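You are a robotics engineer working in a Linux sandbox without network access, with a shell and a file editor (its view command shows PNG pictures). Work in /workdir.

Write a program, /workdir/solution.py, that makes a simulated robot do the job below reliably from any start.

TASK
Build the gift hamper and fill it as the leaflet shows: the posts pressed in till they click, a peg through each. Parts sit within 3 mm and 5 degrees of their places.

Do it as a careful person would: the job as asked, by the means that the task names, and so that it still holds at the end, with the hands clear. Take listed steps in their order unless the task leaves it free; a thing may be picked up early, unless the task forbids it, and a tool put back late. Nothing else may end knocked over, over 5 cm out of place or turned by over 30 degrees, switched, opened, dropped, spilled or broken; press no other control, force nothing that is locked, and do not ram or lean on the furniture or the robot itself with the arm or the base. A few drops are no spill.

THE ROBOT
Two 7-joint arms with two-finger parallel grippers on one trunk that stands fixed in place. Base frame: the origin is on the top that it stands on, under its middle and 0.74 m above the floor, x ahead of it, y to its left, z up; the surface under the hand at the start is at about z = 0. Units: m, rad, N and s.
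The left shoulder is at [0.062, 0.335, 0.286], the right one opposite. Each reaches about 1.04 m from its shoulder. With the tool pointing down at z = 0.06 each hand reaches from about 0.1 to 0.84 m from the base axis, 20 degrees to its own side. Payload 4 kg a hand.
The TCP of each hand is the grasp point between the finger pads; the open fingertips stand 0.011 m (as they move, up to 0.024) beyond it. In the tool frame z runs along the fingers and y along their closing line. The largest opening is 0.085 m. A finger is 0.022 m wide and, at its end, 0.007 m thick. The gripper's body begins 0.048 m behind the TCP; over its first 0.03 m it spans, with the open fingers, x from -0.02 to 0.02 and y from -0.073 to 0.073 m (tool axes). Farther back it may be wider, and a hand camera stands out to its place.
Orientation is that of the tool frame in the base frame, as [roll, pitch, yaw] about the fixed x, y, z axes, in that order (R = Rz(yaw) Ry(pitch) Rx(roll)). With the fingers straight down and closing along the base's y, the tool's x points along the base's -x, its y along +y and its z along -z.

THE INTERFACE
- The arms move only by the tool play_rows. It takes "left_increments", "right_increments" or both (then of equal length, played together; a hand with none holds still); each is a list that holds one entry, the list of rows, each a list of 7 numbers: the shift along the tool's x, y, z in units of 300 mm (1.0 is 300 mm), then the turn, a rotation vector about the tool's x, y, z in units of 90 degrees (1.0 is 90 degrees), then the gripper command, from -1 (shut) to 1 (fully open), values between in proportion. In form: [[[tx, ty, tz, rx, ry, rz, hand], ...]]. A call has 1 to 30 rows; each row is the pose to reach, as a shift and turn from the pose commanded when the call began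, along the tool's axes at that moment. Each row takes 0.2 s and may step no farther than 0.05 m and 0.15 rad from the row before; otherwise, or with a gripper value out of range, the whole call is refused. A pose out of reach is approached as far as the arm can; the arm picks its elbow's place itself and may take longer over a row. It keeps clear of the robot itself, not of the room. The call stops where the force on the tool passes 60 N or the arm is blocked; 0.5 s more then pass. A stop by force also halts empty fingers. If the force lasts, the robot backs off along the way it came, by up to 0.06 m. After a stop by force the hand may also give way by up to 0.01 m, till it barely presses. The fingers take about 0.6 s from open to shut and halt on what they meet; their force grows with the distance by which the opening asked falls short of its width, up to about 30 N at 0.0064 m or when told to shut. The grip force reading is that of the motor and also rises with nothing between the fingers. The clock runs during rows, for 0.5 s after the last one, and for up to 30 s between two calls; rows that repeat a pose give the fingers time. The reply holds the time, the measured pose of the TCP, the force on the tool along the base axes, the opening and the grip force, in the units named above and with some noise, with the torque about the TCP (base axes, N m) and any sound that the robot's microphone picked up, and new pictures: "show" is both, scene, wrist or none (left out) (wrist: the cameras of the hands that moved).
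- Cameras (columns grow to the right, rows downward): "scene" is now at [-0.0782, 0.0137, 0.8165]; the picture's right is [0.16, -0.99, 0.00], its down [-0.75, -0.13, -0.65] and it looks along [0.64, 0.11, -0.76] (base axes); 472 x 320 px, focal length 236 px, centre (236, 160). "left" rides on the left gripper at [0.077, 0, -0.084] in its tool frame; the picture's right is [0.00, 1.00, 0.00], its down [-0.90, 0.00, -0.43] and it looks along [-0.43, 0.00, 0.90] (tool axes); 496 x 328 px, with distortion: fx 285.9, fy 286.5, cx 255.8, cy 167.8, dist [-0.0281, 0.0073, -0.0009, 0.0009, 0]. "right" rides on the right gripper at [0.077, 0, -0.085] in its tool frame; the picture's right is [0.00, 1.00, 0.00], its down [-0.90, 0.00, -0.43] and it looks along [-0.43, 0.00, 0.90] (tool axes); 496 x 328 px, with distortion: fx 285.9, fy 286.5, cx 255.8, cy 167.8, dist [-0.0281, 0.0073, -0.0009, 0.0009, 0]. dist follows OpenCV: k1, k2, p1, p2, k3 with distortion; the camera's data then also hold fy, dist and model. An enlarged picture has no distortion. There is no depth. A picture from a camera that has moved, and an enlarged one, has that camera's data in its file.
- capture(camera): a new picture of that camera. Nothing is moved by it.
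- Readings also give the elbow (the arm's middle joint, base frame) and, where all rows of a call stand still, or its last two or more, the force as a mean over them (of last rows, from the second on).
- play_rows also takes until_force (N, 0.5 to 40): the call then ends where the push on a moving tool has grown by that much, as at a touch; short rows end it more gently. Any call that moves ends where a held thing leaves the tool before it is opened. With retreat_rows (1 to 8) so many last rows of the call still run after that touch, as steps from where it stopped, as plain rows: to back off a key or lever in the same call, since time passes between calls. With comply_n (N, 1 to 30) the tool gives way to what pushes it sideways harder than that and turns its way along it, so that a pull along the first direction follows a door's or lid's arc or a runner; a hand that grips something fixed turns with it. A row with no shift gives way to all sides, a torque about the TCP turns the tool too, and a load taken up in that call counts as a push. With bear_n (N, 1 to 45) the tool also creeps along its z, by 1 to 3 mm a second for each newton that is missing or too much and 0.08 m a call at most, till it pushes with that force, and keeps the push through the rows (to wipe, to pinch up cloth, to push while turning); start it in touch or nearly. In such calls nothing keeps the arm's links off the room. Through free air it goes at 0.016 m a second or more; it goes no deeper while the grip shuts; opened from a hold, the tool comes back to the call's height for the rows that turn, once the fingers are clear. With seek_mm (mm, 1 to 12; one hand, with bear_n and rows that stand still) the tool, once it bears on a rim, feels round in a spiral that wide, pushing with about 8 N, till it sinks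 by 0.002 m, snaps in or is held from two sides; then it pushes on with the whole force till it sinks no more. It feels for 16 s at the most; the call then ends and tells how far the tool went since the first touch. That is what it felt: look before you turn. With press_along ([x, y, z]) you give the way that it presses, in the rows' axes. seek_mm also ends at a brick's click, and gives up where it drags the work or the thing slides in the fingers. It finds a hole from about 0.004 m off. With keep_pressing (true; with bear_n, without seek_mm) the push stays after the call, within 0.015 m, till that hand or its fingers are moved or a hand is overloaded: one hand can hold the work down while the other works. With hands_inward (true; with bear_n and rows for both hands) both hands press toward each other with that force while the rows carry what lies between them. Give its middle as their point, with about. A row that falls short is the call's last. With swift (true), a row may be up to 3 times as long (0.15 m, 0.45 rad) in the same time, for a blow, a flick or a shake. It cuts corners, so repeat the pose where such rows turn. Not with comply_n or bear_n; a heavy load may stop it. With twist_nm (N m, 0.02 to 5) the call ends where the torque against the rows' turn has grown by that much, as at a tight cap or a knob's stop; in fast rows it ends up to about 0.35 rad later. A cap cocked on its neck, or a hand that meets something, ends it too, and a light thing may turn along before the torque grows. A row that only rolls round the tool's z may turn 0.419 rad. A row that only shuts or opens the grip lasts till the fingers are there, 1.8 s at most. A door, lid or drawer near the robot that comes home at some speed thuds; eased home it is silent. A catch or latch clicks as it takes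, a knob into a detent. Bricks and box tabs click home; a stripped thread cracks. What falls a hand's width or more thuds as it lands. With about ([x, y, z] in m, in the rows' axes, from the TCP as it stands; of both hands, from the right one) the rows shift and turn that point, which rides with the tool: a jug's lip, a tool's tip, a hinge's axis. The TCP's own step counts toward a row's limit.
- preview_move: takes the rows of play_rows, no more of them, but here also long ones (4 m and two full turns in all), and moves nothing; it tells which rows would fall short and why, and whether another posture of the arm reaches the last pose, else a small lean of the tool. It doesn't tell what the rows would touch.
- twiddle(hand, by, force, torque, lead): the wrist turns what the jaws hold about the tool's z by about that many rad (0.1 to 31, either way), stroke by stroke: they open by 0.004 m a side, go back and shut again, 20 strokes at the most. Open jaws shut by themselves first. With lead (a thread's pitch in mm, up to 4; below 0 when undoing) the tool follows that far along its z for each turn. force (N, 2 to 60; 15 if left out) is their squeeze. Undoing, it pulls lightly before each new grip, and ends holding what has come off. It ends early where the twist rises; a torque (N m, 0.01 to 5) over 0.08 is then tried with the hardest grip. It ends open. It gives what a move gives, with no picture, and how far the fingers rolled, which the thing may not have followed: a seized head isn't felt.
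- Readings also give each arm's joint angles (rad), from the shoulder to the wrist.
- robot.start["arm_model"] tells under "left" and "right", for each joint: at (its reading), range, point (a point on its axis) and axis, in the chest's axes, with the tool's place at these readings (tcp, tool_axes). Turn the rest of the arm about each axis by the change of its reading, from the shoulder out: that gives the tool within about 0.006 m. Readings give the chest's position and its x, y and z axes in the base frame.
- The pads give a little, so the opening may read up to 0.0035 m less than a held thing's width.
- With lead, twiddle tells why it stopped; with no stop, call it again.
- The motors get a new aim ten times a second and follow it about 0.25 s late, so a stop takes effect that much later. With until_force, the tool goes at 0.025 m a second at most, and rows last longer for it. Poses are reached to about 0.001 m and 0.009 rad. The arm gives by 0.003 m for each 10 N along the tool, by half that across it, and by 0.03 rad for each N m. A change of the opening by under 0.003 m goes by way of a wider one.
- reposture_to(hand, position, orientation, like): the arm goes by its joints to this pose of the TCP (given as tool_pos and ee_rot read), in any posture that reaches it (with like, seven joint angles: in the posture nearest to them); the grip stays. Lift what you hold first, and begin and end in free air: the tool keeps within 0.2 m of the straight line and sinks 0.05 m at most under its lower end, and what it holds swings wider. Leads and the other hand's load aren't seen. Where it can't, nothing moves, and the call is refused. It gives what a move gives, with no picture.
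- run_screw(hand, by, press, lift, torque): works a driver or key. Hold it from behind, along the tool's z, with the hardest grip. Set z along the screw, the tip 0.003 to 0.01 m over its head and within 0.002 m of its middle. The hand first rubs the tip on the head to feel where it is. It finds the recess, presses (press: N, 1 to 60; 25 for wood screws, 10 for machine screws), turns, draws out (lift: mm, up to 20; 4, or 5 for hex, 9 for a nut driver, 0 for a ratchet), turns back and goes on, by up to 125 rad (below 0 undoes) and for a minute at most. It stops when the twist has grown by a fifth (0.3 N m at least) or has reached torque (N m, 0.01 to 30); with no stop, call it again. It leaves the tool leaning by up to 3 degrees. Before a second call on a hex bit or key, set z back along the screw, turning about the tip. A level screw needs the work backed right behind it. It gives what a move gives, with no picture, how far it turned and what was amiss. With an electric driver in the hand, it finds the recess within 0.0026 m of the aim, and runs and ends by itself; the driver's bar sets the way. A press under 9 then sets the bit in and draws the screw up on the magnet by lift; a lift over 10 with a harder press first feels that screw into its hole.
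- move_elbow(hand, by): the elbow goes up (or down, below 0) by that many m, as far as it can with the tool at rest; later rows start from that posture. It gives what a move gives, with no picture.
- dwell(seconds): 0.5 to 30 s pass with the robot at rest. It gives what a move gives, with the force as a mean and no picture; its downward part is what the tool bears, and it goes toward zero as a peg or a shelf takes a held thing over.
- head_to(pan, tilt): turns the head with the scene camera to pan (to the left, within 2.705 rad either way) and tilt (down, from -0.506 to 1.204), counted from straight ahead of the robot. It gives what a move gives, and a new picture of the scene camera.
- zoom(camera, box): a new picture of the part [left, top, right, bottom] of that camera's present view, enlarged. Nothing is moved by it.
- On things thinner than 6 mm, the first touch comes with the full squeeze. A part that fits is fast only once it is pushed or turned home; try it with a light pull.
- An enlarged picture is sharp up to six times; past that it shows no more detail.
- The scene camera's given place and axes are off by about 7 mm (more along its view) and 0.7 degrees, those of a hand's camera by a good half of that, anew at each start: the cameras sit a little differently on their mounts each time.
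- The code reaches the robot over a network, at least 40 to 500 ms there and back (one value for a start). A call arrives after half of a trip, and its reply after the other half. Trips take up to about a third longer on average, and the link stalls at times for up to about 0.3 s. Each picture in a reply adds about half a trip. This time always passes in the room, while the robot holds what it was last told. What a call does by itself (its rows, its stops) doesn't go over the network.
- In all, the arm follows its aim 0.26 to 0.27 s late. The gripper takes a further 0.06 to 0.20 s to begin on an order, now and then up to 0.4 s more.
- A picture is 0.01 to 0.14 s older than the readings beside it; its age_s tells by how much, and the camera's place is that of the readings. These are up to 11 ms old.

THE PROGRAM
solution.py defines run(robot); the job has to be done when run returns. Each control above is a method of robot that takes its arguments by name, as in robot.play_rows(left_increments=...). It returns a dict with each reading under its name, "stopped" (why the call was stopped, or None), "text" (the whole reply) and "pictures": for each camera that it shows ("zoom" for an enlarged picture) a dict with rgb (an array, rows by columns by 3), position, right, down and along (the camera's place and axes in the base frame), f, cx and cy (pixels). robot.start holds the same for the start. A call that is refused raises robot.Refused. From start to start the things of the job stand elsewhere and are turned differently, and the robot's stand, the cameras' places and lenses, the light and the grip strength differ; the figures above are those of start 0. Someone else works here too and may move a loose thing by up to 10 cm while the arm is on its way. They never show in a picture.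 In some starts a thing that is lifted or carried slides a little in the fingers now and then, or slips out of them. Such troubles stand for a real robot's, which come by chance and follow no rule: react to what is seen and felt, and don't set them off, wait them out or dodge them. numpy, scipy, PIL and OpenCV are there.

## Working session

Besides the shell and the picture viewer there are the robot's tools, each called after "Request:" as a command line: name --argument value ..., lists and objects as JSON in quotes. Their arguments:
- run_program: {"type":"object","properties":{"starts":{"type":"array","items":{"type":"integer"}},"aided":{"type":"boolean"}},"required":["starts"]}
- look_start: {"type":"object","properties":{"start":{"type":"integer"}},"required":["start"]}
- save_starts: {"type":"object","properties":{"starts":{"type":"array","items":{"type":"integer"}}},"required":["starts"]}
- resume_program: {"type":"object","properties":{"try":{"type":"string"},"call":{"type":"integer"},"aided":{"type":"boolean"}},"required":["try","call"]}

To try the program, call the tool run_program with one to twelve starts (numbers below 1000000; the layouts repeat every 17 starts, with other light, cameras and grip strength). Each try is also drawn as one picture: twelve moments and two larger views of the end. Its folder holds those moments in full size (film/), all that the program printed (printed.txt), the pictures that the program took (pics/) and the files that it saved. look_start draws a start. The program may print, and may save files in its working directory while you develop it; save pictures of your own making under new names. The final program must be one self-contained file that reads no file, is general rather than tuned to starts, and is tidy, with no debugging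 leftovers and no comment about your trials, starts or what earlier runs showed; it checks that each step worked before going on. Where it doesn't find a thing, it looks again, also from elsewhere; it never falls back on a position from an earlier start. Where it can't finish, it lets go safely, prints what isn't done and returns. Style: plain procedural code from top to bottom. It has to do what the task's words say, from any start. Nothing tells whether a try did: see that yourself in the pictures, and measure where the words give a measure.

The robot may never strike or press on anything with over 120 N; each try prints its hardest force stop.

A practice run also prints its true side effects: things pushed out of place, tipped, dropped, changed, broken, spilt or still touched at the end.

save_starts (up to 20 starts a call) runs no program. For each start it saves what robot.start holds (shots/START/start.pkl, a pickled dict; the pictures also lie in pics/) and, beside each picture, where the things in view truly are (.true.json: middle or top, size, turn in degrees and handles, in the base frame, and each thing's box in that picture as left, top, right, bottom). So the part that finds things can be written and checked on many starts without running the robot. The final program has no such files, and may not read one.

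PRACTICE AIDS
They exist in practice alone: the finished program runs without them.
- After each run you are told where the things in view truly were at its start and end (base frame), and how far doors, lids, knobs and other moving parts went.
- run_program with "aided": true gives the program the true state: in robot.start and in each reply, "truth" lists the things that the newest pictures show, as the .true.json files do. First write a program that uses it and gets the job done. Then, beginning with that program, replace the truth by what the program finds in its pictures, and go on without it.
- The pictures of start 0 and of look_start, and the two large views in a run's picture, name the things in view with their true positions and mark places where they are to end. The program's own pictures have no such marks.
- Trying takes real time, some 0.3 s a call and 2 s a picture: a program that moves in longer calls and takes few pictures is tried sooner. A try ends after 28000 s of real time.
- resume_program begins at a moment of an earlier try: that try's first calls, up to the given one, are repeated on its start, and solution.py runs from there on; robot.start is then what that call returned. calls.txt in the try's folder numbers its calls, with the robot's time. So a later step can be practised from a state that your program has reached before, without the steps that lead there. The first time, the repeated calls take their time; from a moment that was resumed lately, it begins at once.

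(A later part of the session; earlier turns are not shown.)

```bash
cd /workdir && cat src/10_geometry.py src/20_arm.py src/30_shapes.py
```

```text
"""Builds the gift hamper of the leaflet and fills it.

Every part is found in the wrist cameras' pictures by fitting the edges of its shape, is gripped,
measured again in the hand, set into its place by sight and feel, and checked there.
Poses are 4 x 4 matrices in the base frame, in metres; the parts' drawings are in millimetres.
"""
import itertools

import cv2
import numpy as np
from scipy.optimize import linear_sum_assignment
from scipy.spatial.transform import Rotation

MM = 0.001
HANDS = ("left", "right")
UP = np.array([0.0, 0.0, 1.0])
STATE = {}  # the robot's last reply, the arms' and cameras' models, and what is known of the parts


class Setback(Exception):
    """A step did not work; it may be tried again."""


# ---------------------------------------------------------------- poses

def pose(position=(0, 0, 0), turn=(0, 0, 0)):
    """The pose with this position and rotation vector."""
    matrix = np.eye(4)
    matrix[:3, :3] = cv2.Rodrigues(np.array(turn, float))[0]
    matrix[:3, 3] = position
    return matrix


def flat(x, y, z=0.0, yaw=0.0):
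    return pose((x, y, z), (0, 0, yaw))


def inverse(matrix):
    return np.linalg.inv(matrix)


def apply(matrix, points):
    return np.asarray(points) @ matrix[:3, :3].T + matrix[:3, 3]


def turn_of(matrix):
    return Rotation.from_matrix(matrix[:3, :3]).as_rotvec()


def yaw_of(matrix):
    return np.arctan2(matrix[1, 0], matrix[0, 0])


def moved(matrix, shift):
    """The same pose, shifted along the base's axes."""
    return pose(shift) @ matrix


def raised(matrix, height):
    return moved(matrix, height * UP)


def norm(vector, axis=None):
    return np.linalg.norm(vector, axis=axis)


def pointing_down(position, yaw=0.0, lean=0.0):
    """A tool pose with the camera on the side that yaw points to; lean swings the fingers that way."""
    return flat(*position, yaw) @ pose(turn=(0, -lean, 0)) @ np.diag([1.0, -1.0, -1.0, 1.0])


# ---------------------------------------------------------------- the arms' kinematics

WRIST = 0.3095  # from the wrist's bending joint to the TCP
REACH = 0.728  # from the shoulder to that joint, with the elbow still a little bent


def read_arms(start):
    chest = np.array(start["chest position"])
    for hand in HANDS:
        model = start["arm_model"][hand]
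        axes = np.array(model["axis"])
        tcp = pose(chest + model["tcp"], Rotation.from_matrix(np.transpose(model["tool_axes"])).as_rotvec())
        STATE[hand] = {"at": np.array(model["at"]), "range": np.array(model["range"]), "tcp": tcp,
                       "points": chest + model["point"], "axes": axes / norm(axes, 1)[:, None],
                       "asked": 0.0853, "held": None, "mount": np.eye(4)}


def forward(hand, angles):
    """The tool's pose, and each joint's point and axis, at these joint angles."""
    arm = STATE[hand]
    turn, shift, points, axes = np.eye(3), np.zeros(3), [], []
    for point, axis, change in zip(arm["points"], arm["axes"], angles - arm["at"]):
        points.append(turn @ point + shift)
        axes.append(turn @ axis)
        turn = turn @ cv2.Rodrigues(axis * change)[0]
        shift = points[-1] - turn @ point
    whole = np.eye(4)
    whole[:3, :3], whole[:3, 3] = turn, shift
    return whole @ arm["tcp"], np.array(points), np.array(axes)


def stretch(hand, target):
    """How far the wrist is from the shoulder when the tool is at the target."""
    return norm(apply(target, (0, 0, -WRIST)) - STATE[hand]["points"][1])


def posture(hand, target):
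    """Joint angles with the elbow up that put the tool at the target, or None."""
    if not 0.3 < stretch(hand, target) < REACH:
        return None
    arm = STATE[hand]
    wrist = apply(target, (0, 0, -WRIST)) - arm["points"][1]
    angles = np.array([np.arctan2(wrist[1], wrist[0]) * arm["axes"][0][2], 0.7, 0.0, 1.3, 0.0, 1.1, 0.0])
    now, _, axes = forward(hand, angles)
    angles[6] = turn_of(target @ inverse(now)) @ axes[6]
    for _ in range(40):
        now, points, axes = forward(hand, angles)
        error = np.r_[target[:3, 3] - now[:3, 3], 0.3 * turn_of(target @ inverse(now))]
        if norm(error) < 0.5 * MM:
            angles[6] = (angles[6] + np.pi) % (2 * np.pi) - np.pi
            inside = np.minimum(angles - arm["range"][:, 0], arm["range"][:, 1] - angles)
            return angles if inside.min() > 0.12 and abs(angles[6]) < 2.75 and angles[5] > 0.15 else None
        jacobian = np.vstack([np.cross(axes, now[:3, 3] - points).T, 0.3 * axes.T])
        jacobian[:, 2] = 0
        step = jacobian.T @ np.linalg.solve(jacobian @ jacobian.T + 2e-5 * np.eye(6), error)
        angles = angles + step * min(1.0, 0.4 / np.abs(step).max())
    return None


# ---------------------------------------------------------------- moving

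FULL_OPENING = 0.0853


def reading(hand, name):
    return np.array(STATE["reply"][hand + "_" + name])


def take_reply(reply):
    STATE["reply"] = reply
    for hand in HANDS:
        turn = Rotation.from_euler("xyz", reading(hand, "ee_rot")).as_rotvec()
        STATE[hand]["tool"] = pose(reading(hand, "tool_pos"), turn)
    return reply


def tool(hand):
    return STATE[hand]["tool"]


def tip_length(opening):
    """How far the fingertips stand beyond the TCP."""
    return np.interp(opening, (0.0, 0.012, 0.0211, 0.032, 0.0425, 0.053, 0.0642, 0.075, 0.0853),
                     (23.9, 24.2, 24.1, 23.3, 22.1, 20.3, 18.0, 14.8, 10.8)) * MM


def play(robot, hand, poses, **options):
    """Plays these tool poses as rows; returns the last reply."""
    back = inverse(tool(hand))
    grip = 2 * STATE[hand]["asked"] / FULL_OPENING - 1
    rows = [[*map(float, (back @ p)[:3, 3] / 0.3), *map(float, turn_of(back @ p) / (np.pi / 2)), float(grip)]
            for p in poses]
    return take_reply(robot.play_rows(**{hand + "_increments": [rows]}, **options))


def line(start, end, step=0.03):
    """The rows of a straight move."""
    shift, turn = end[:3, 3] - start[:3, 3], turn_of(inverse(start) @ end)
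    count = int(max(norm(shift) / step, norm(turn) / 0.13)) + 1
    return [moved(start @ pose(turn=turn * part), shift * part) for part in np.arange(1, count + 1) / count]


def follow(robot, hand, rows):
    """Plays any number of rows through free air."""
    for first in range(0, len(rows), 28):
        ahead = rows[first:first + 28]
        reply = play(robot, hand, (line(tool(hand), ahead[0], 0.045) + ahead[1:])[:30])
        if reply["stopped"]:
            raise Setback("a move was stopped: " + reply["stopped"])


def repose(robot, hand, target):
    """Takes the arm to the target by its joints, into the posture with the elbow up."""
    take_reply(robot.reposture_to(hand=hand, position=target[:3, 3].tolist(), like=posture(hand, target).tolist(),
                                  orientation=Rotation.from_matrix(target[:3, :3]).as_euler("xyz").tolist()))


def set_opening(robot, hand, opening):
    if opening != STATE[hand]["asked"]:
        STATE[hand]["asked"] = opening
        play(robot, hand, [tool(hand)])


# ---------------------------------------------------------------- the parts' shapes

ROUNDING = 0.15  # the edges are eased, so that they show a little inside the drawing


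def block(length, width, bottom, top, x=0.0, y=0.0):
    return [(x - length / 2, y - width / 2, bottom), (x + length / 2, y + width / 2, top)]


def corners(low, high):
    return np.array(list(itertools.product(*zip(low, high))))


def carve(blocks, cuts):
    """The boxes that fill the blocks less the cuts, and their outer edges as (from, to, outward)."""
    blocks, cuts = np.array(blocks, float).reshape(-1, 2, 3), np.array(cuts, float).reshape(-1, 2, 3)
    planes = [np.unique(np.r_[blocks[..., a].ravel(), cuts[..., a].ravel()]) for a in range(3)]
    middles = np.stack(np.meshgrid(*[(p[1:] + p[:-1]) / 2 for p in planes], indexing="ij"), -1)[..., None, :]
    full = [((middles > b[:, 0]) & (middles < b[:, 1])).all(-1).any(-1) for b in (blocks, cuts)]
    full = full[0] & ~full[1]
    edges = []
    for a, b, c in ((0, 1, 2), (1, 2, 0), (2, 0, 1)):
        cells = np.pad(full.transpose(a, b, c), 1)
        for j, k in itertools.product(range(len(planes[b])), range(len(planes[c]))):
            round_edge = cells[:, j:j + 2, k:k + 2].reshape(-1, 4)
            corner = np.where(round_edge.sum(1) == 1, round_edge.argmax(1), -1)
            for which, run_of in itertools.groupby(range(len(corner)), corner.__getitem__):
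                if which >= 0:
                    run_of, edge = list(run_of), np.zeros((3, 3))
                    edge[:2, a] = planes[a][run_of[0] - 1], planes[a][run_of[-1]]
                    edge[:, b] = planes[b][j], planes[b][j], 1 - 2 * (which // 2)
                    edge[:, c] = planes[c][k], planes[c][k], 1 - 2 * (which % 2)
                    edges.append(edge)
    boxes = []
    for cell in np.argwhere(full):
        if full[tuple(cell)]:
            end = cell + 1
            for a in range(3):
                while end[a] < full.shape[a] and full[tuple(map(slice, cell, end + np.eye(3, dtype=int)[a]))].all():
                    end[a] += 1
            full[tuple(map(slice, cell, end))] = False
            boxes.append([[planes[a][i[a]] for a in range(3)] for i in (cell, end)])
    return boxes, edges


def outline(corners, height):
    """The edges of a level polygon round the part's middle."""
    corners = np.c_[corners, np.full(len(corners), height)]
    return [np.array([a, b, np.r_[(a + b)[:2] / norm((a + b)[:2]), 1]])
            for a, b in zip(corners, np.roll(corners, -1, 0))]


def ring(radius, height):
    angles = np.linspace(0, 2 * np.pi, 48, endpoint=False)
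    return outline(radius * np.c_[np.cos(angles), np.sin(angles)], height)


def disc(radius, bottom, top):
    """Boxes that nearly fill a cylinder."""
    return [block(2 * radius * np.cos(a), 2 * radius * np.sin(a), bottom, top) for a in (0.3, 0.62, 0.95, 1.27)]


def shape(colour, blocks=(), cuts=(), fill=(), lines=(), face=None, spacing=2.0):
    """A part as it lies on the table: points along its edges, and boxes that fill it."""
    boxes, edges = carve(blocks, cuts) if blocks else ([], [])
    points, tangents, outward, edge_of = [], [], [], []
    for number, (a, b, out) in enumerate(edges + list(lines)):
        count = max(1, int((norm(b - a) - 1) / spacing))
        for part in (np.arange(count) + 1) / (count + 1):
            points.append(a + part * (b - a) - ROUNDING * out)
            tangents.append((b - a) / norm(b - a))
            outward.append(out)
            edge_of.append(number)
    boxes = np.array(list(boxes) + list(fill)) * MM
    inside = np.random.default_rng(0).uniform(boxes[:, 0].min(0), boxes[:, 1].max(0), (4000, 1, 3))
    inside = inside[((inside > boxes[:, 0]) & (inside < boxes[:, 1])).all(2).any(1), 0]
    return {"colour": colour, "skin": inside[:150], "points": np.array(points) * MM, "tangents": np.array(tangents),
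            "outward": np.array(outward), "edge": np.array(edge_of), "boxes": boxes,
            "corners": corners(boxes[:, 0].min(0), boxes[:, 1].max(0)),
            "face": boxes[:, 1, 2].max() if face is None else face * MM}


def tray(height, grooves):
    return shape("bamboo", [block(160, 124, 5, height), block(147, 111, 0, 5)],
                 [block(148, 112, 10, height)] + [block(a, b, 10, height, x) for a, b, x in grooves], spacing=3)


def tea_bar(colour):
    return shape(colour, [block(104, 43, 0, 24)])


def jar(colour):
    model = shape(colour, fill=disc(24, 0, 30) + disc(19.6, 30, 41.7), lines=ring(20, 42), face=42)
    return {**model, "skin": model["skin"] * (0.75, 0.75, 0) + 0.042 * UP}


def finger_pads():
    """The sharp edges of the open fingers' pads, in the tool's frame."""
    lines = (((10.8, 49.5, -25), (10.8, 49.5, 5)), ((10.8, 44.37, -25), (10.8, 44.37, 5)),
             ((10.8, 44.7, -26.2), (10.8, 49.2, -26.2)), ((-11.2, 42.85, -20), (-11.2, 42.85, 6)),
             ((-7, 42.85, 11.3), (7, 42.85, 11.3)))
    return shape("charcoal", fill=[block(20, 20, -90, -80)], spacing=1,
                 lines=[np.array([a, b, (0, 0, 0)]) * (1, side, 1) for a, b in lines for side in (-1, 1)])


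def leaflet_stand():
    """A board that leans back from its foot, on a base plate."""
    foot, top, back = ([(x, y, z) for y in (-213, 213)] for x, z in ((0, 3), (150, 262), (195, 3)))
    lines = [foot, top, back, *zip(foot, top), *zip(foot, back)]
    steps = [[(0.57 * z - 10, -225, z), (160, 225, z + 38)] for z in range(0, 266, 38)]
    return shape("white", fill=steps + [block(215, 450, 0, 4, 97)], spacing=8,
                 lines=[np.array([a, b, (0, 0, 0)]) for a, b in lines])


POST_X = 88  # the mortises, from the plinth's middle
SLOTS = (-39, -13, 13, 39)  # the rack's slots, from its middle
SHAPES = {
    "pads": finger_pads(),
    "stand": leaflet_stand(),
    "rack": shape("charcoal", [block(140, 104, 0, 14)], [block(140, 5, 5, 14, 0, y) for y in SLOTS], spacing=4),
    "plinth": shape("rosewood", [block(210, 140, 0, 16)],
                    [block(148.4, 112.4, 11, 16)] + [block(12.6, 22.6, 4, 16, x) for x in (-POST_X, POST_X)],
                    spacing=3),
    "deep tray": tray(59, [(154, 5, 0), (5, 118, 0)]),
    "shallow tray": tray(41, [(5, 118, -25.3), (5, 118, 25.3)]),
    "long divider": shape("rosewood", [block(153, 4, 0, 30)], [block(5, 4, 15, 30)]),
    "short divider": shape("rosewood", [block(117, 4, 0, 30)], [block(5, 4, 0, 15)]),
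    "plain divider": shape("bamboo", [block(117, 4, 0, 25)]),
    "dark jar": jar("red"),
    "pale jar": jar("yellow"),
    "red bar": tea_bar("red"),
    "green bar": tea_bar("green"),
    "blue bar": tea_bar("blue"),
    "lid": shape("bamboo", [block(160, 124, 5, 11.5), block(147, 111, 0, 5)], fill=disc(9, 11.5, 28.5), face=11.5,
                 spacing=3),
    "post": shape("rosewood", [block(186, 22, 0, 12), block(140, 34, 0, 12, -11)], [block(10.4, 10, 0, 12, 78.2)]),
    "rail": shape("rosewood", [block(220, 34, 0, 14)], [block(13.2, 23.2, 0, 14, x) for x in (-POST_X, POST_X)]),
    "peg": shape("bamboo", [block(38, 9, 0, 9), block(50, 5, 2, 7)], spacing=1),
}
```

```bash
cd /workdir && cat src/40_vision.py src/50_finding.py src/55_detect.py
```

```text
# ---------------------------------------------------------------- pictures

def camera_of(picture):
    axes = np.transpose([picture["right"], picture["down"], picture["along"]])
    return pose(picture["position"], Rotation.from_matrix(axes).as_rotvec())


def read_cameras(start):
    STATE["scene"] = {"given mount": np.eye(4), "mount": np.eye(4)}
    for hand in HANDS:
        picture = start["pictures"][hand]
        STATE[hand]["given mount"] = STATE[hand]["mount"] = inverse(tool(hand)) @ camera_of(picture)
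        STATE[hand]["whole view"] = as_view(hand, picture)


def as_view(camera, picture):
    """A picture with the tool's pose as it was taken."""
    return {"camera": camera, "image": np.asarray(picture["rgb"], np.float32), "f": picture["f"],
            "middle": np.array([picture["cx"], picture["cy"]]) - 0.5, "blockers": [],
            "tool": camera_of(picture) @ inverse(STATE[camera]["given mount"])}


def blockers(hand, place):
    """The fingers and what they hold, which hide a part of the hand's picture."""
    found = [(place, finger_boxes(reading(hand, "opening")) + [[-1 * MM], [1 * MM]])]
    if STATE[hand]["held"]:
        found.append((place @ STATE[hand]["in hand"], SHAPES[STATE[hand]["held"]["kind"]]["boxes"]))
    return found


def look(robot, hand, *things):
    """A picture of the hand's camera, enlarged as far as it still shows these things, if any are named."""
    whole = {**STATE[hand]["whole view"], "tool": tool(hand)}
    size = np.array(whole["image"].shape[1::-1])
    low, high = np.zeros(2), size
    if things:
        places = pixels(whole, np.concatenate([apply(place, SHAPES[kind]["corners"]) for kind, place in things]))
        low, high = np.clip(places.min(0) - 35, 0, size), np.clip(places.max(0) + 35, 0, size)
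        span = size * np.clip(((high - low) / size).max(), 0.35, 1)
        low = np.clip((low + high - span) / 2, 0, size - span)
        high = low + span
    view = as_view(hand, robot.zoom(camera=hand, box=[int(v) for v in (*low, *high)])["pictures"]["zoom"])
    view["blockers"] = blockers(hand, view["tool"])
    STATE[hand]["tool"] = view["tool"]
    return view


def eye(view):
    return view["tool"] @ STATE[view["camera"]]["mount"]


def pixels(view, points):
    seen = apply(inverse(eye(view)), points)
    return view["f"] * seen[..., :2] / np.maximum(seen[..., 2:], 1e-3) + view["middle"]


def in_picture(view, places, border=3):
    return ((places > border) & (places < np.array(view["image"].shape[1::-1]) - 1 - border)).all(-1)


def colours_at(image, places):
    places = places.astype(np.float32)
    return cv2.remap(image, places[..., 0], places[..., 1], cv2.INTER_LINEAR, borderMode=cv2.BORDER_REPLICATE)


def finger_boxes(opening):
    """The fingers and their links, in the tool's frame."""
    tip, gap = tip_length(opening) / MM, opening / 2 / MM
    boxes = []
    for side in (-1, 1):
        for width, inner, outer, near, far in ((22, 0, 7.2, 0, 38), (22, 7, 14, 6.5, 38), (30, -3, 30, 38, 58),
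                                               (40, -8, 42, 58, 80)):
            boxes.append(block(width, outer - inner, tip - far, tip - near, 0, side * (gap + (inner + outer) / 2)))
    return np.array(boxes) * MM


def hidden(points, source, place, boxes):
    """Which points lie behind these boxes, which stand at this pose, as seen from the source."""
    back = inverse(place)
    start = apply(back, points)
    way = apply(back, source) - start
    way = 1 / np.where(np.abs(way) < 1e-9, 1e-9, way)
    ends = (boxes[None] - start[:, None, None]) * way[:, None, None]
    enter, leave = ends.min(2).max(2), ends.max(2).min(2)
    return ((enter < leave) & (leave > 0) & (enter < 1)).any(1)


def covered(view, points, others):
    """Which points the picture does not show: they are outside it, or behind the fingers or other things."""
    source, middle = eye(view)[:3, 3], points.mean(0)
    way, size = (source - middle) / norm(source - middle), norm(points - middle, 1).max()
    lost = ~in_picture(view, pixels(view, points), 5)
    for place, boxes in view["blockers"] + [(place, SHAPES[kind]["boxes"]) for kind, place in others]:
        if norm(np.cross(place[:3, 3] - middle, way)) < size + norm(np.abs(boxes).max((0, 1))) and not lost.all():
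            lost[~lost] = hidden(points[~lost], source, place, boxes)
    return lost


# ---------------------------------------------------------------- fitting a shape's edges to pictures

def edge_samples(kind, place, view, others):
    """The part's visible edge points in the picture, their normals there, and how they shift across
    the edge (px) when the part or the camera moves along and about its own axes."""
    model = SHAPES[kind]
    lifted = apply(place, model["points"] + 0.45 * MM * model["outward"])
    keep = np.flatnonzero(~covered(view, lifted, [(kind, place)] + others) | (kind in ("pads", "stand")))
    into = inverse(eye(view)) @ place
    points = model["points"][keep]
    seen, ways = apply(into, points), model["tangents"][keep] @ into[:3, :3].T
    flat_seen = seen[:, :2] / seen[:, 2:]
    along = ways[:, :2] - flat_seen * ways[:, 2:]
    long_enough = norm(along, 1) > 0.25
    normals = np.c_[-along[:, 1], along[:, 0]] / np.maximum(norm(along, 1), 1e-6)[:, None]
    pull = np.c_[normals, -(normals * flat_seen).sum(1)] * view["f"] / seen[:, 2:]
    own = pull @ into[:3, :3]
    samples = {"index": keep, "at": view["f"] * flat_seen + view["middle"], "normal": normals,
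               "part": np.c_[own, np.cross(points, own)], "camera": -np.c_[pull, np.cross(seen, pull)],
               "scale": view["f"] / seen[:, 2]}
    return {key: value[long_enough] for key, value in samples.items()}


def edge_profiles(view, samples, reach):
    """The picture's slope across each edge point, in half pixels from -reach to reach."""
    across = np.arange(-2 * reach - 4, 2 * reach + 5) / 2
    places = samples["at"][:, None] + across[None, :, None] * samples["normal"][:, None]
    along = samples["normal"][:, None, ::-1] * (1, -1)
    strip = sum(colours_at(view["image"], places + step * along) for step in (-2, -1, 0, 1, 2)) / 5
    slope = (strip[:, 6:-2] - strip[:, 2:-6] + 0.5 * (strip[:, 7:-1] - strip[:, 1:-7])
             + strip[:, 5:-3] - strip[:, 3:-5]) / 4.5
    grey = slope.mean(2, keepdims=True)
    steep = np.sqrt((grey[..., 0] ** 2) + 2 * ((slope - grey) ** 2).sum(2))
    return steep, strip[:, 4:-4].mean(2)


def edge_strength(steep, brightness):
    return steep ** 2 / (steep ** 2 + (1.5 + 0.025 * brightness) ** 2)


def nearest_edges(view, samples, reach):
    """The offset (px) of the best edge near each point, and its strength from 0 to 1."""
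    steep, brightness = edge_profiles(view, samples, reach + 1)
    offsets = (np.arange(1, steep.shape[1] - 1) - (steep.shape[1] - 1) / 2) / 2
    before, here, after = steep[:, :-2], steep[:, 1:-1], steep[:, 2:]
    merit = ((here > before) & (here >= after)) * here * np.exp(-2 * (offsets / reach) ** 2)
    best = np.arange(len(steep)), merit.argmax(1)
    bend = np.minimum(before[best] + after[best] - 2 * here[best], -1e-6)
    offset = offsets[best[1]] + np.clip(0.25 * (before[best] - after[best]) / bend, -0.25, 0.25)
    return offset, edge_strength(here[best], brightness[:, 1:-1][best]) * (merit[best] > 0)


def search(kind, place, view, spread, others):
    """The pose within about this spread (along and about the part's axes) that lays most edges on edges."""
    samples = edge_samples(kind, place, view, others)
    if len(samples["at"]) < 8:
        return place
    samples = {key: value[::len(value) // 300 + 1] for key, value in samples.items()}
    shift = samples["part"] @ spread
    reach = int(np.clip(2.5 * np.percentile(norm(shift, 1), 90), 4, 70))
    strength = edge_strength(*edge_profiles(view, samples, reach))
    strength = strength - 0.8 * cv2.blur(strength, (21, 1))
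    chance = np.random.default_rng(0)
    trials, rows = chance.normal(size=(2500, 6)), np.arange(len(shift))
    for width in (0.3, 0.15, 0.07, 0.03):
        blur = max(1.0, 2 * 0.7 * width * np.median(norm(shift, 1)))
        smooth = cv2.GaussianBlur(cv2.dilate(strength, np.ones((1, 2 * int(blur / 2) + 1))), (0, 1), blur)
        columns = np.clip(np.rint(2 * (trials @ shift.T + reach)).astype(int), 0, 4 * reach)
        merit = smooth[rows, columns].mean(1) - 0.002 * (trials ** 2).sum(1)
        best = trials[np.argsort(-merit)[:25]]
        trials = np.r_[best, np.repeat(best, 40, 0) + width * chance.normal(size=(1000, 6))]
    return place @ pose(*np.split(spread @ best[0], 2))


def edge_weights(offset, strength, width):
    return strength ** 2 / (1 + (offset / width) ** 2) ** 2


def refine(kind, place, views, spread, others, anchor):
    """Least squares on the nearest edges, held to the anchor pose by the spread.
    Returns the pose and the share of the visible edges that the pictures bear out."""
    support = 0.0
    for reach, width in ((3, 2.0), (3, 1.2), (2, 0.9), (2, 0.9)):
        off = inverse(place) @ anchor
        matrix, right = np.eye(6), np.linalg.solve(spread, np.r_[off[:3, 3], turn_of(off)])
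        found = []
        for view in views:
            samples = edge_samples(kind, place, view, others)
            if len(samples["at"]):
                offset, strength = nearest_edges(view, samples, reach)
                shift, weight = samples["part"] @ spread, 0.5 * edge_weights(offset, strength, width)
                matrix += shift.T @ (shift * weight[:, None])
                right += shift.T @ (offset * weight)
                found += list(strength * (np.abs(offset) < np.maximum(1.0, 0.4 * MM * samples["scale"])))
        place = place @ pose(*np.split(spread @ np.linalg.solve(matrix, right), 2))
        support = np.sum(found) / (len(found) + 5)
    return place, support


def fit(kind, place, views, spread, others=(), frame=None):
    """Fits the part to the views. The spread is along and about the axes of the frame; without one, along
    and about the base's axes at the part."""
    into = inverse(place) @ (pose(place[:3, 3]) if frame is None else frame)
    turn = into[:3, :3]
    spread = np.block([[turn, np.cross(into[:3, 3], turn.T).T], [np.zeros((3, 3)), turn]]) * np.maximum(spread, 1e-5)
    return refine(kind, search(kind, place, views[0], spread, list(others)), views, spread, list(others), place)


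def level(shift, turn):
    """The spread of a part that lies flat."""
    return shift, shift, 0, 0, 0, turn


def seat_camera(view):
    """Shifts the camera on its hand till the open fingers show where they should."""
    pads, support = fit("pads", view["tool"], [view], (0.005, 0.005, 0.005, 0, 0, 0.008), frame=view["tool"])
    if support > 0.6:
        STATE[view["camera"]]["mount"] = inverse(pads) @ eye(view)


def fit_mounts(parts, views):
    """Finds where the cameras truly sit on the hands, from views of the fingers and of parts that lie flat."""
    places = [place for _, place in parts] + [view["tool"] for view in views]
    sightings = []
    for count, view in enumerate(views):
        for number, (kind, place) in [*enumerate(parts), (len(parts) + count, ("pads", view["tool"]))]:
            others = parts[:number] + parts[number + 1:]
            if len(edge_samples(kind, place, view, others)["at"]) > 0.25 * len(SHAPES[kind]["points"]):
                spread = np.array((0.004, 0.004, 0.002, 0.006, 0.006, 0.02)) * (0.2 if kind == "pads" else 1)
                apparent, support = fit(kind, place, [view], spread, others)
                samples = edge_samples(kind, apparent, view, others)
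                if support > 0.55:
                    offset, strength = nearest_edges(view, samples, 2)
                    sightings.append((view, number, SHAPES[kind]["points"][samples["index"]], samples["normal"],
                                      samples["at"] + offset[:, None] * samples["normal"],
                                      edge_weights(offset, strength, 0.9) * (3 if kind == "pads" else 1)))
    spread = np.r_[np.tile(np.repeat((0.005, 0.008), 3), 2), np.tile(level(0.02, 0.1), len(parts)),
                   np.zeros(6 * len(views))] + 1e-7
    for step in range(12):
        matrix, right = np.eye(len(spread)), np.zeros(len(spread))
        for number, hand in enumerate(HANDS):
            off = inverse(STATE[hand]["mount"]) @ STATE[hand]["given mount"]
            right[6 * number:6 * number + 6] = np.r_[off[:3, 3], turn_of(off)] / spread[:6]
        for view, number, points, normals, found, weight in sightings:
            into = inverse(eye(view)) @ places[number]
            seen = apply(into, points)
            miss = ((found - pixels(view, apply(places[number], points))) * normals).sum(1)
            pull = np.c_[normals, -(normals * seen[:, :2]).sum(1) / seen[:, 2]] * view["f"] / seen[:, 2:]
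            own = pull @ into[:3, :3]
            which = np.r_[6 * HANDS.index(view["camera"]) + np.arange(6), 12 + 6 * number + np.arange(6)]
            shift = np.c_[-pull, -np.cross(seen, pull), own, np.cross(points, own)] * spread[which]
            if step > 2:
                weight = weight / (1 + (miss / 0.7) ** 2) / (1 + np.average(miss ** 2, weights=weight) / 0.64)
            matrix[np.ix_(which, which)] += shift.T @ (shift * weight[:, None])
            right[which] += shift.T @ (miss * weight)
        changes = [pose(c[:3], c[3:]) for c in (np.linalg.solve(matrix, right) * spread).reshape(-1, 6)]
        for hand, change in zip(HANDS, changes):
            STATE[hand]["mount"] = STATE[hand]["mount"] @ change
        places = [place @ change for place, change in zip(places, changes[2:])]
    return places[:len(parts)]


# ---------------------------------------------------------------- finding parts in a picture

# Colours as (log red/green, log blue/green, log brightness), less those of the mat.
TINTS = (("mat", 0, 0, -0.1), ("rosewood", 0.49, -0.03, -0.35), ("bamboo", 0.34, -0.2, 0.15), ("red", 1.05, 0.03, -0.25),
         ("red", 0.68, 0.08, 0.25), ("yellow", 0.36, -0.75, 0.2), ("green", -0.16, -0.27, -0.15),
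         ("blue", -0.13, 0.39, -0.2), ("charcoal", 0.18, 0.18, -0.85), ("white", 0.22, 0.08, 0.6))
BENCH = np.array([[0.33, -0.47], [0.88, 0.76]])  # the corners of the region that is searched
CELL = 2 * MM


def tints(image):
    logs = np.log(cv2.GaussianBlur(image, (0, 0), 0.7) + 6)
    return np.dstack([logs[..., 0] - logs[..., 1], logs[..., 2] - logs[..., 1], logs.mean(2)])


def read_mat(view):
    tint = tints(view["image"])
    STATE[view["camera"]]["mat"] = np.median(tint[(tint[..., 0] < -0.08) & (tint[..., 2] > 3.8)], 0)


def share(view, colour):
    """How surely each pixel has this colour."""
    if "shares" not in view:
        tint = tints(view["image"]) - STATE[view["camera"]]["mat"]
        far = np.array([(((tint - t[1:]) / (0.1, 0.1, 0.4)) ** 2).sum(2) for t in TINTS], np.float32)
        likely = np.exp(0.5 * (far.min(0) - far))
        view["shares"] = likely / likely.sum(0)
    return view["shares"][[t[0] == colour for t in TINTS]].sum(0)


def colour_match(kind, place, view, others):
    """The share of the part's visible surface that has its colour; labels and glare count for neither."""
    points = apply(place, SHAPES[kind]["skin"])
    places = pixels(view, points[~covered(view, points, others)])[None]
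    if not places.size:
        return 0.0
    own, white = (colours_at(share(view, colour), places).sum() for colour in (SHAPES[kind]["colour"], "white"))
    return (own + 0.1 * white) / (places.shape[1] - 0.8 * white + 1)


def unexplained(view, known):
    """The pixels that show neither the fingers nor a known thing."""
    mask = np.ones(view["image"].shape[:2], np.uint8)
    for place, boxes in view["blockers"] + [(place, SHAPES[kind]["boxes"]) for kind, place in known if kind != "stand"]:
        for box in boxes:
            cv2.fillConvexPoly(mask, cv2.convexHull(pixels(view, apply(place, corners(*box))).astype(np.int32)), 0)
    return mask.astype(np.float32)


def plan_view(view, layers, height, middle, yaw, reach):
    """The layers as they would look from straight above, if all lay at this height; also the plan's pose."""
    frame = flat(*middle, height, yaw) @ flat(-reach, -reach)
    into = inverse(eye(view)) @ frame
    lens = np.array([[view["f"], 0, view["middle"][0]], [0, view["f"], view["middle"][1]], [0, 0, 1]])
    size = int(2 * reach / CELL)
    return cv2.warpPerspective(layers, lens @ (into[:3, [0, 1, 3]] * (CELL, CELL, 1)), (size, size),
                               flags=cv2.INTER_LINEAR | cv2.WARP_INVERSE_MAP), frame


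def likely_places(kind, rest, view, known, count):
    """The poses on the table where an oblong of the part's size and colour stands out best."""
    model, source, along = SHAPES[kind], eye(view)[:3, 3], eye(view)[:3, 2]
    middle, reach = (source - along * source[2] / min(along[2], -0.5))[:2], 0.85 * source[2]
    bounds = apply(rest, model["corners"])
    length, width = np.rint(np.ptp(bounds, axis=0)[:2] / CELL).astype(int) | 1
    height = model["face"] + rest[2, 3] if rest[2, 2] > 0.9 else bounds[:, 2].max()
    clear = unexplained(view, known)
    grey = np.log(cv2.GaussianBlur(view["image"].mean(2), (0, 0), 0.7) + 6)
    own = share(view, model["colour"])
    layers = np.dstack([clear, clear * own, clear * share(view, "white"), grey])
    found = []
    for yaw in np.arange(0, np.pi, max(0.07, 6 / length) if length != width else np.pi):
        plan, frame = plan_view(view, layers, height, middle, yaw, reach)
        inner, outer = (cv2.boxFilter(plan, -1, (length + more, width + more), normalize=False) for more in (0, 6))
        merit = inner[..., 1] / (inner[..., 0] - 0.6 * inner[..., 2] + 0.1 * length * width)
        merit -= 0.6 * (outer - inner)[..., 1] / ((outer - inner)[..., 0] + 10)
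        for axis, along, across in ((0, length, width), (1, width, length)):
            edge = np.minimum(1, 8 * np.abs(np.gradient(plan[..., 3], axis=axis))
                              + 3 * np.abs(np.gradient(plan[..., 1], axis=axis))) * (plan[..., 0] > 0.99)
            edge = cv2.blur(edge, (along, 1) if axis == 0 else (1, along))
            merit += 0.2 * (np.roll(edge, across // 2, axis) + np.roll(edge, -(across // 2), axis))
        merit *= inner[..., 0] > 0.6 * length * width
        for row, column in np.argwhere((merit > 0.55) & (merit == cv2.dilate(merit, np.ones((9, 9))))):
            spot = apply(frame, (column * CELL, row * CELL, 0))[:2]
            if (spot > BENCH[0]).all() and (spot < BENCH[1]).all():
                found.append((merit[row, column], *spot, yaw))
    best = []
    for merit, x, y, yaw in sorted(found, reverse=True):
        if len(best) < count and all(np.hypot(x - b[0], y - b[1]) > 0.012 or abs(np.sin(yaw - b[2])) > 0.3 for b in best):
            best.append((x, y, yaw))
    return [flat(x, y, 0, yaw) @ rest for x, y, yaw in best]


def visible(kind, place, view, others=()):
    """The share of the part that the picture shows."""
    return 1 - covered(view, apply(place, SHAPES[kind]["skin"]), list(others)).mean()


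def stands_out(kind, place, view):
    """The share of the table just round the part that has another colour than the part."""
    bounds = apply(place, SHAPES[kind]["corners"]) - place[:3, 3]
    hull = cv2.convexHull(bounds[:, :2].astype(np.float32))[:, 0]
    rim = np.concatenate([np.linspace(a, b, 8) + 0.005 * (b - a)[::-1] * (1, -1) / (norm(b - a) + 1e-9)
                          for a, b in zip(hull, np.roll(hull, -1, 0))])
    points = np.c_[rim + place[:2, 3], np.zeros(len(rim))]
    places = pixels(view, points[~covered(view, points, [(kind, place)])])[None]
    return 1 - colours_at(share(view, SHAPES[kind]["colour"]), places).mean() if places.size else 1.0


def judge(kind, place, views, others):
    """Fits the part to each view that shows it; returns the best pose and the mean merit."""
    fits = []
    for view in views:
        weight = visible(kind, place, view, others)
        if weight > 0.5:
            seen, support = fit(kind, place, [view], level(0.003, 0.03), others)
            merit = support * colour_match(kind, seen, view, others) * stands_out(kind, seen, view) ** 0.5
            fits.append((merit, weight ** 3, seen))
    if not fits:
        return place, 0.0
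    merits, weights, places = zip(*fits)
    return places[np.argmax(np.multiply(merits, weights))], np.average(merits, weights=weights)


def overlap(first, second):
    return gap(first[1], SHAPES[first[0]]["boxes"], second[1], SHAPES[second[0]]["boxes"]) < -0.004


def apart(first, second):
    return norm(first[:3, 3] - second[:3, 3]), norm(turn_of(inverse(first) @ second))


def candidates(kind, views, count, known):
    """Places on the table where such a part may lie, each with its merit."""
    found = []
    for view, rest in itertools.product(views, [np.eye(4)]):
        for place in likely_places(kind, rest, view, known, count):
            if not any(overlap((kind, place), other) for other in known):
                turns = (0, np.pi) if kind == "post" else (0,)
                place, support = max((fit(kind, place @ flat(0, 0, 0, turn), [view], level(0.005, 0.06), known)
                                      for turn in turns), key=lambda result: result[1])
                if (support * colour_match(kind, place, view, known) > 0.25
                        and all(apart(place, other)[0] > 0.004 for _, other, _ in found)):
                    found.append((kind, *judge(kind, place, views, known)))
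    return found


def in_slot(kind, place, views):
    """The pose and merit of such a divider in this slot of the rack."""
    fits = []
    for view in views:
        if visible(kind, place, view) > 0.8:
            seen, support = fit(kind, place, [view], (0.003, 0.0015, 0, 0, 0, 0.015), scenery(kind="rack"), place)
            fits.append((seen, support * colour_match(kind, seen, view, scenery(kind="rack"))))
    return (max(fits, key=lambda result: result[1])[0], np.mean([merit for _, merit in fits])) if fits else (place, 0)


def missing_parts():
    return [part for part in STATE["parts"] if part["pose"] is None]


def detect_dividers(views):
    """Shares the missing dividers out among the rack's slots."""
    missing = [part for part in missing_parts() if "divider" in part["kind"]]
    for _, rack in scenery(kind="rack") if missing else ():
        slots = [rack @ flat(0, y * MM, 5 * MM) for y in SLOTS]
        slots = [slot for slot in slots if all(
            apart(slot, place)[0] > 0.013 for kind, place in scenery() if "divider" in kind)]
        fits = [[in_slot(part["kind"], slot, views) for slot in slots] for part in missing]
        for row, column in zip(*linear_sum_assignment([[-merit for _, merit in row] for row in fits])):
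            if fits[row][column][1] > 0.25:
                missing[row]["pose"] = fits[row][column][0]


def detect(views, kinds):
    """Gives the missing parts of these kinds the best places that do not overlap a known thing."""
    wanted = [part["kind"] for part in missing_parts() if part["kind"] in kinds]
    found = [candidate for kind in sorted(set(wanted))
             for candidate in candidates(kind, views, 2 + wanted.count(kind), scenery())]
    for kind, place, merit in sorted(found, key=lambda candidate: -candidate[2]):
        missing = [part for part in missing_parts() if part["kind"] == kind]
        if missing and merit > (0.2 if kind == "rack" else 0.3) and not any(
                overlap((kind, place), other) or apart(place, other[1])[0] < 0.004 for other in scenery()):
            missing[0]["pose"] = place


def find_stands(view):
    """The leaflets stand before the arms' shoulders, the left one facing the robot, the right one the parts."""
    for middle in (flat(0.13, 0.35), flat(0.38, -0.16, 0, np.pi)):
        fits = [fit("stand", middle @ flat(x, y, 0, yaw), [view], (0.015, 0.015, 0.004, 0.008, 0.008, 0.05))
                for x in (-0.04, 0, 0.04) for y in (-0.04, 0, 0.04) for yaw in (-0.15, 0, 0.15)]
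        place = max(fits, key=lambda result: result[1])[0]
        STATE["parts"].append({"kind": "stand", "pose": flat(*place[:2, 3], 0, yaw_of(place)), "built": False})
```

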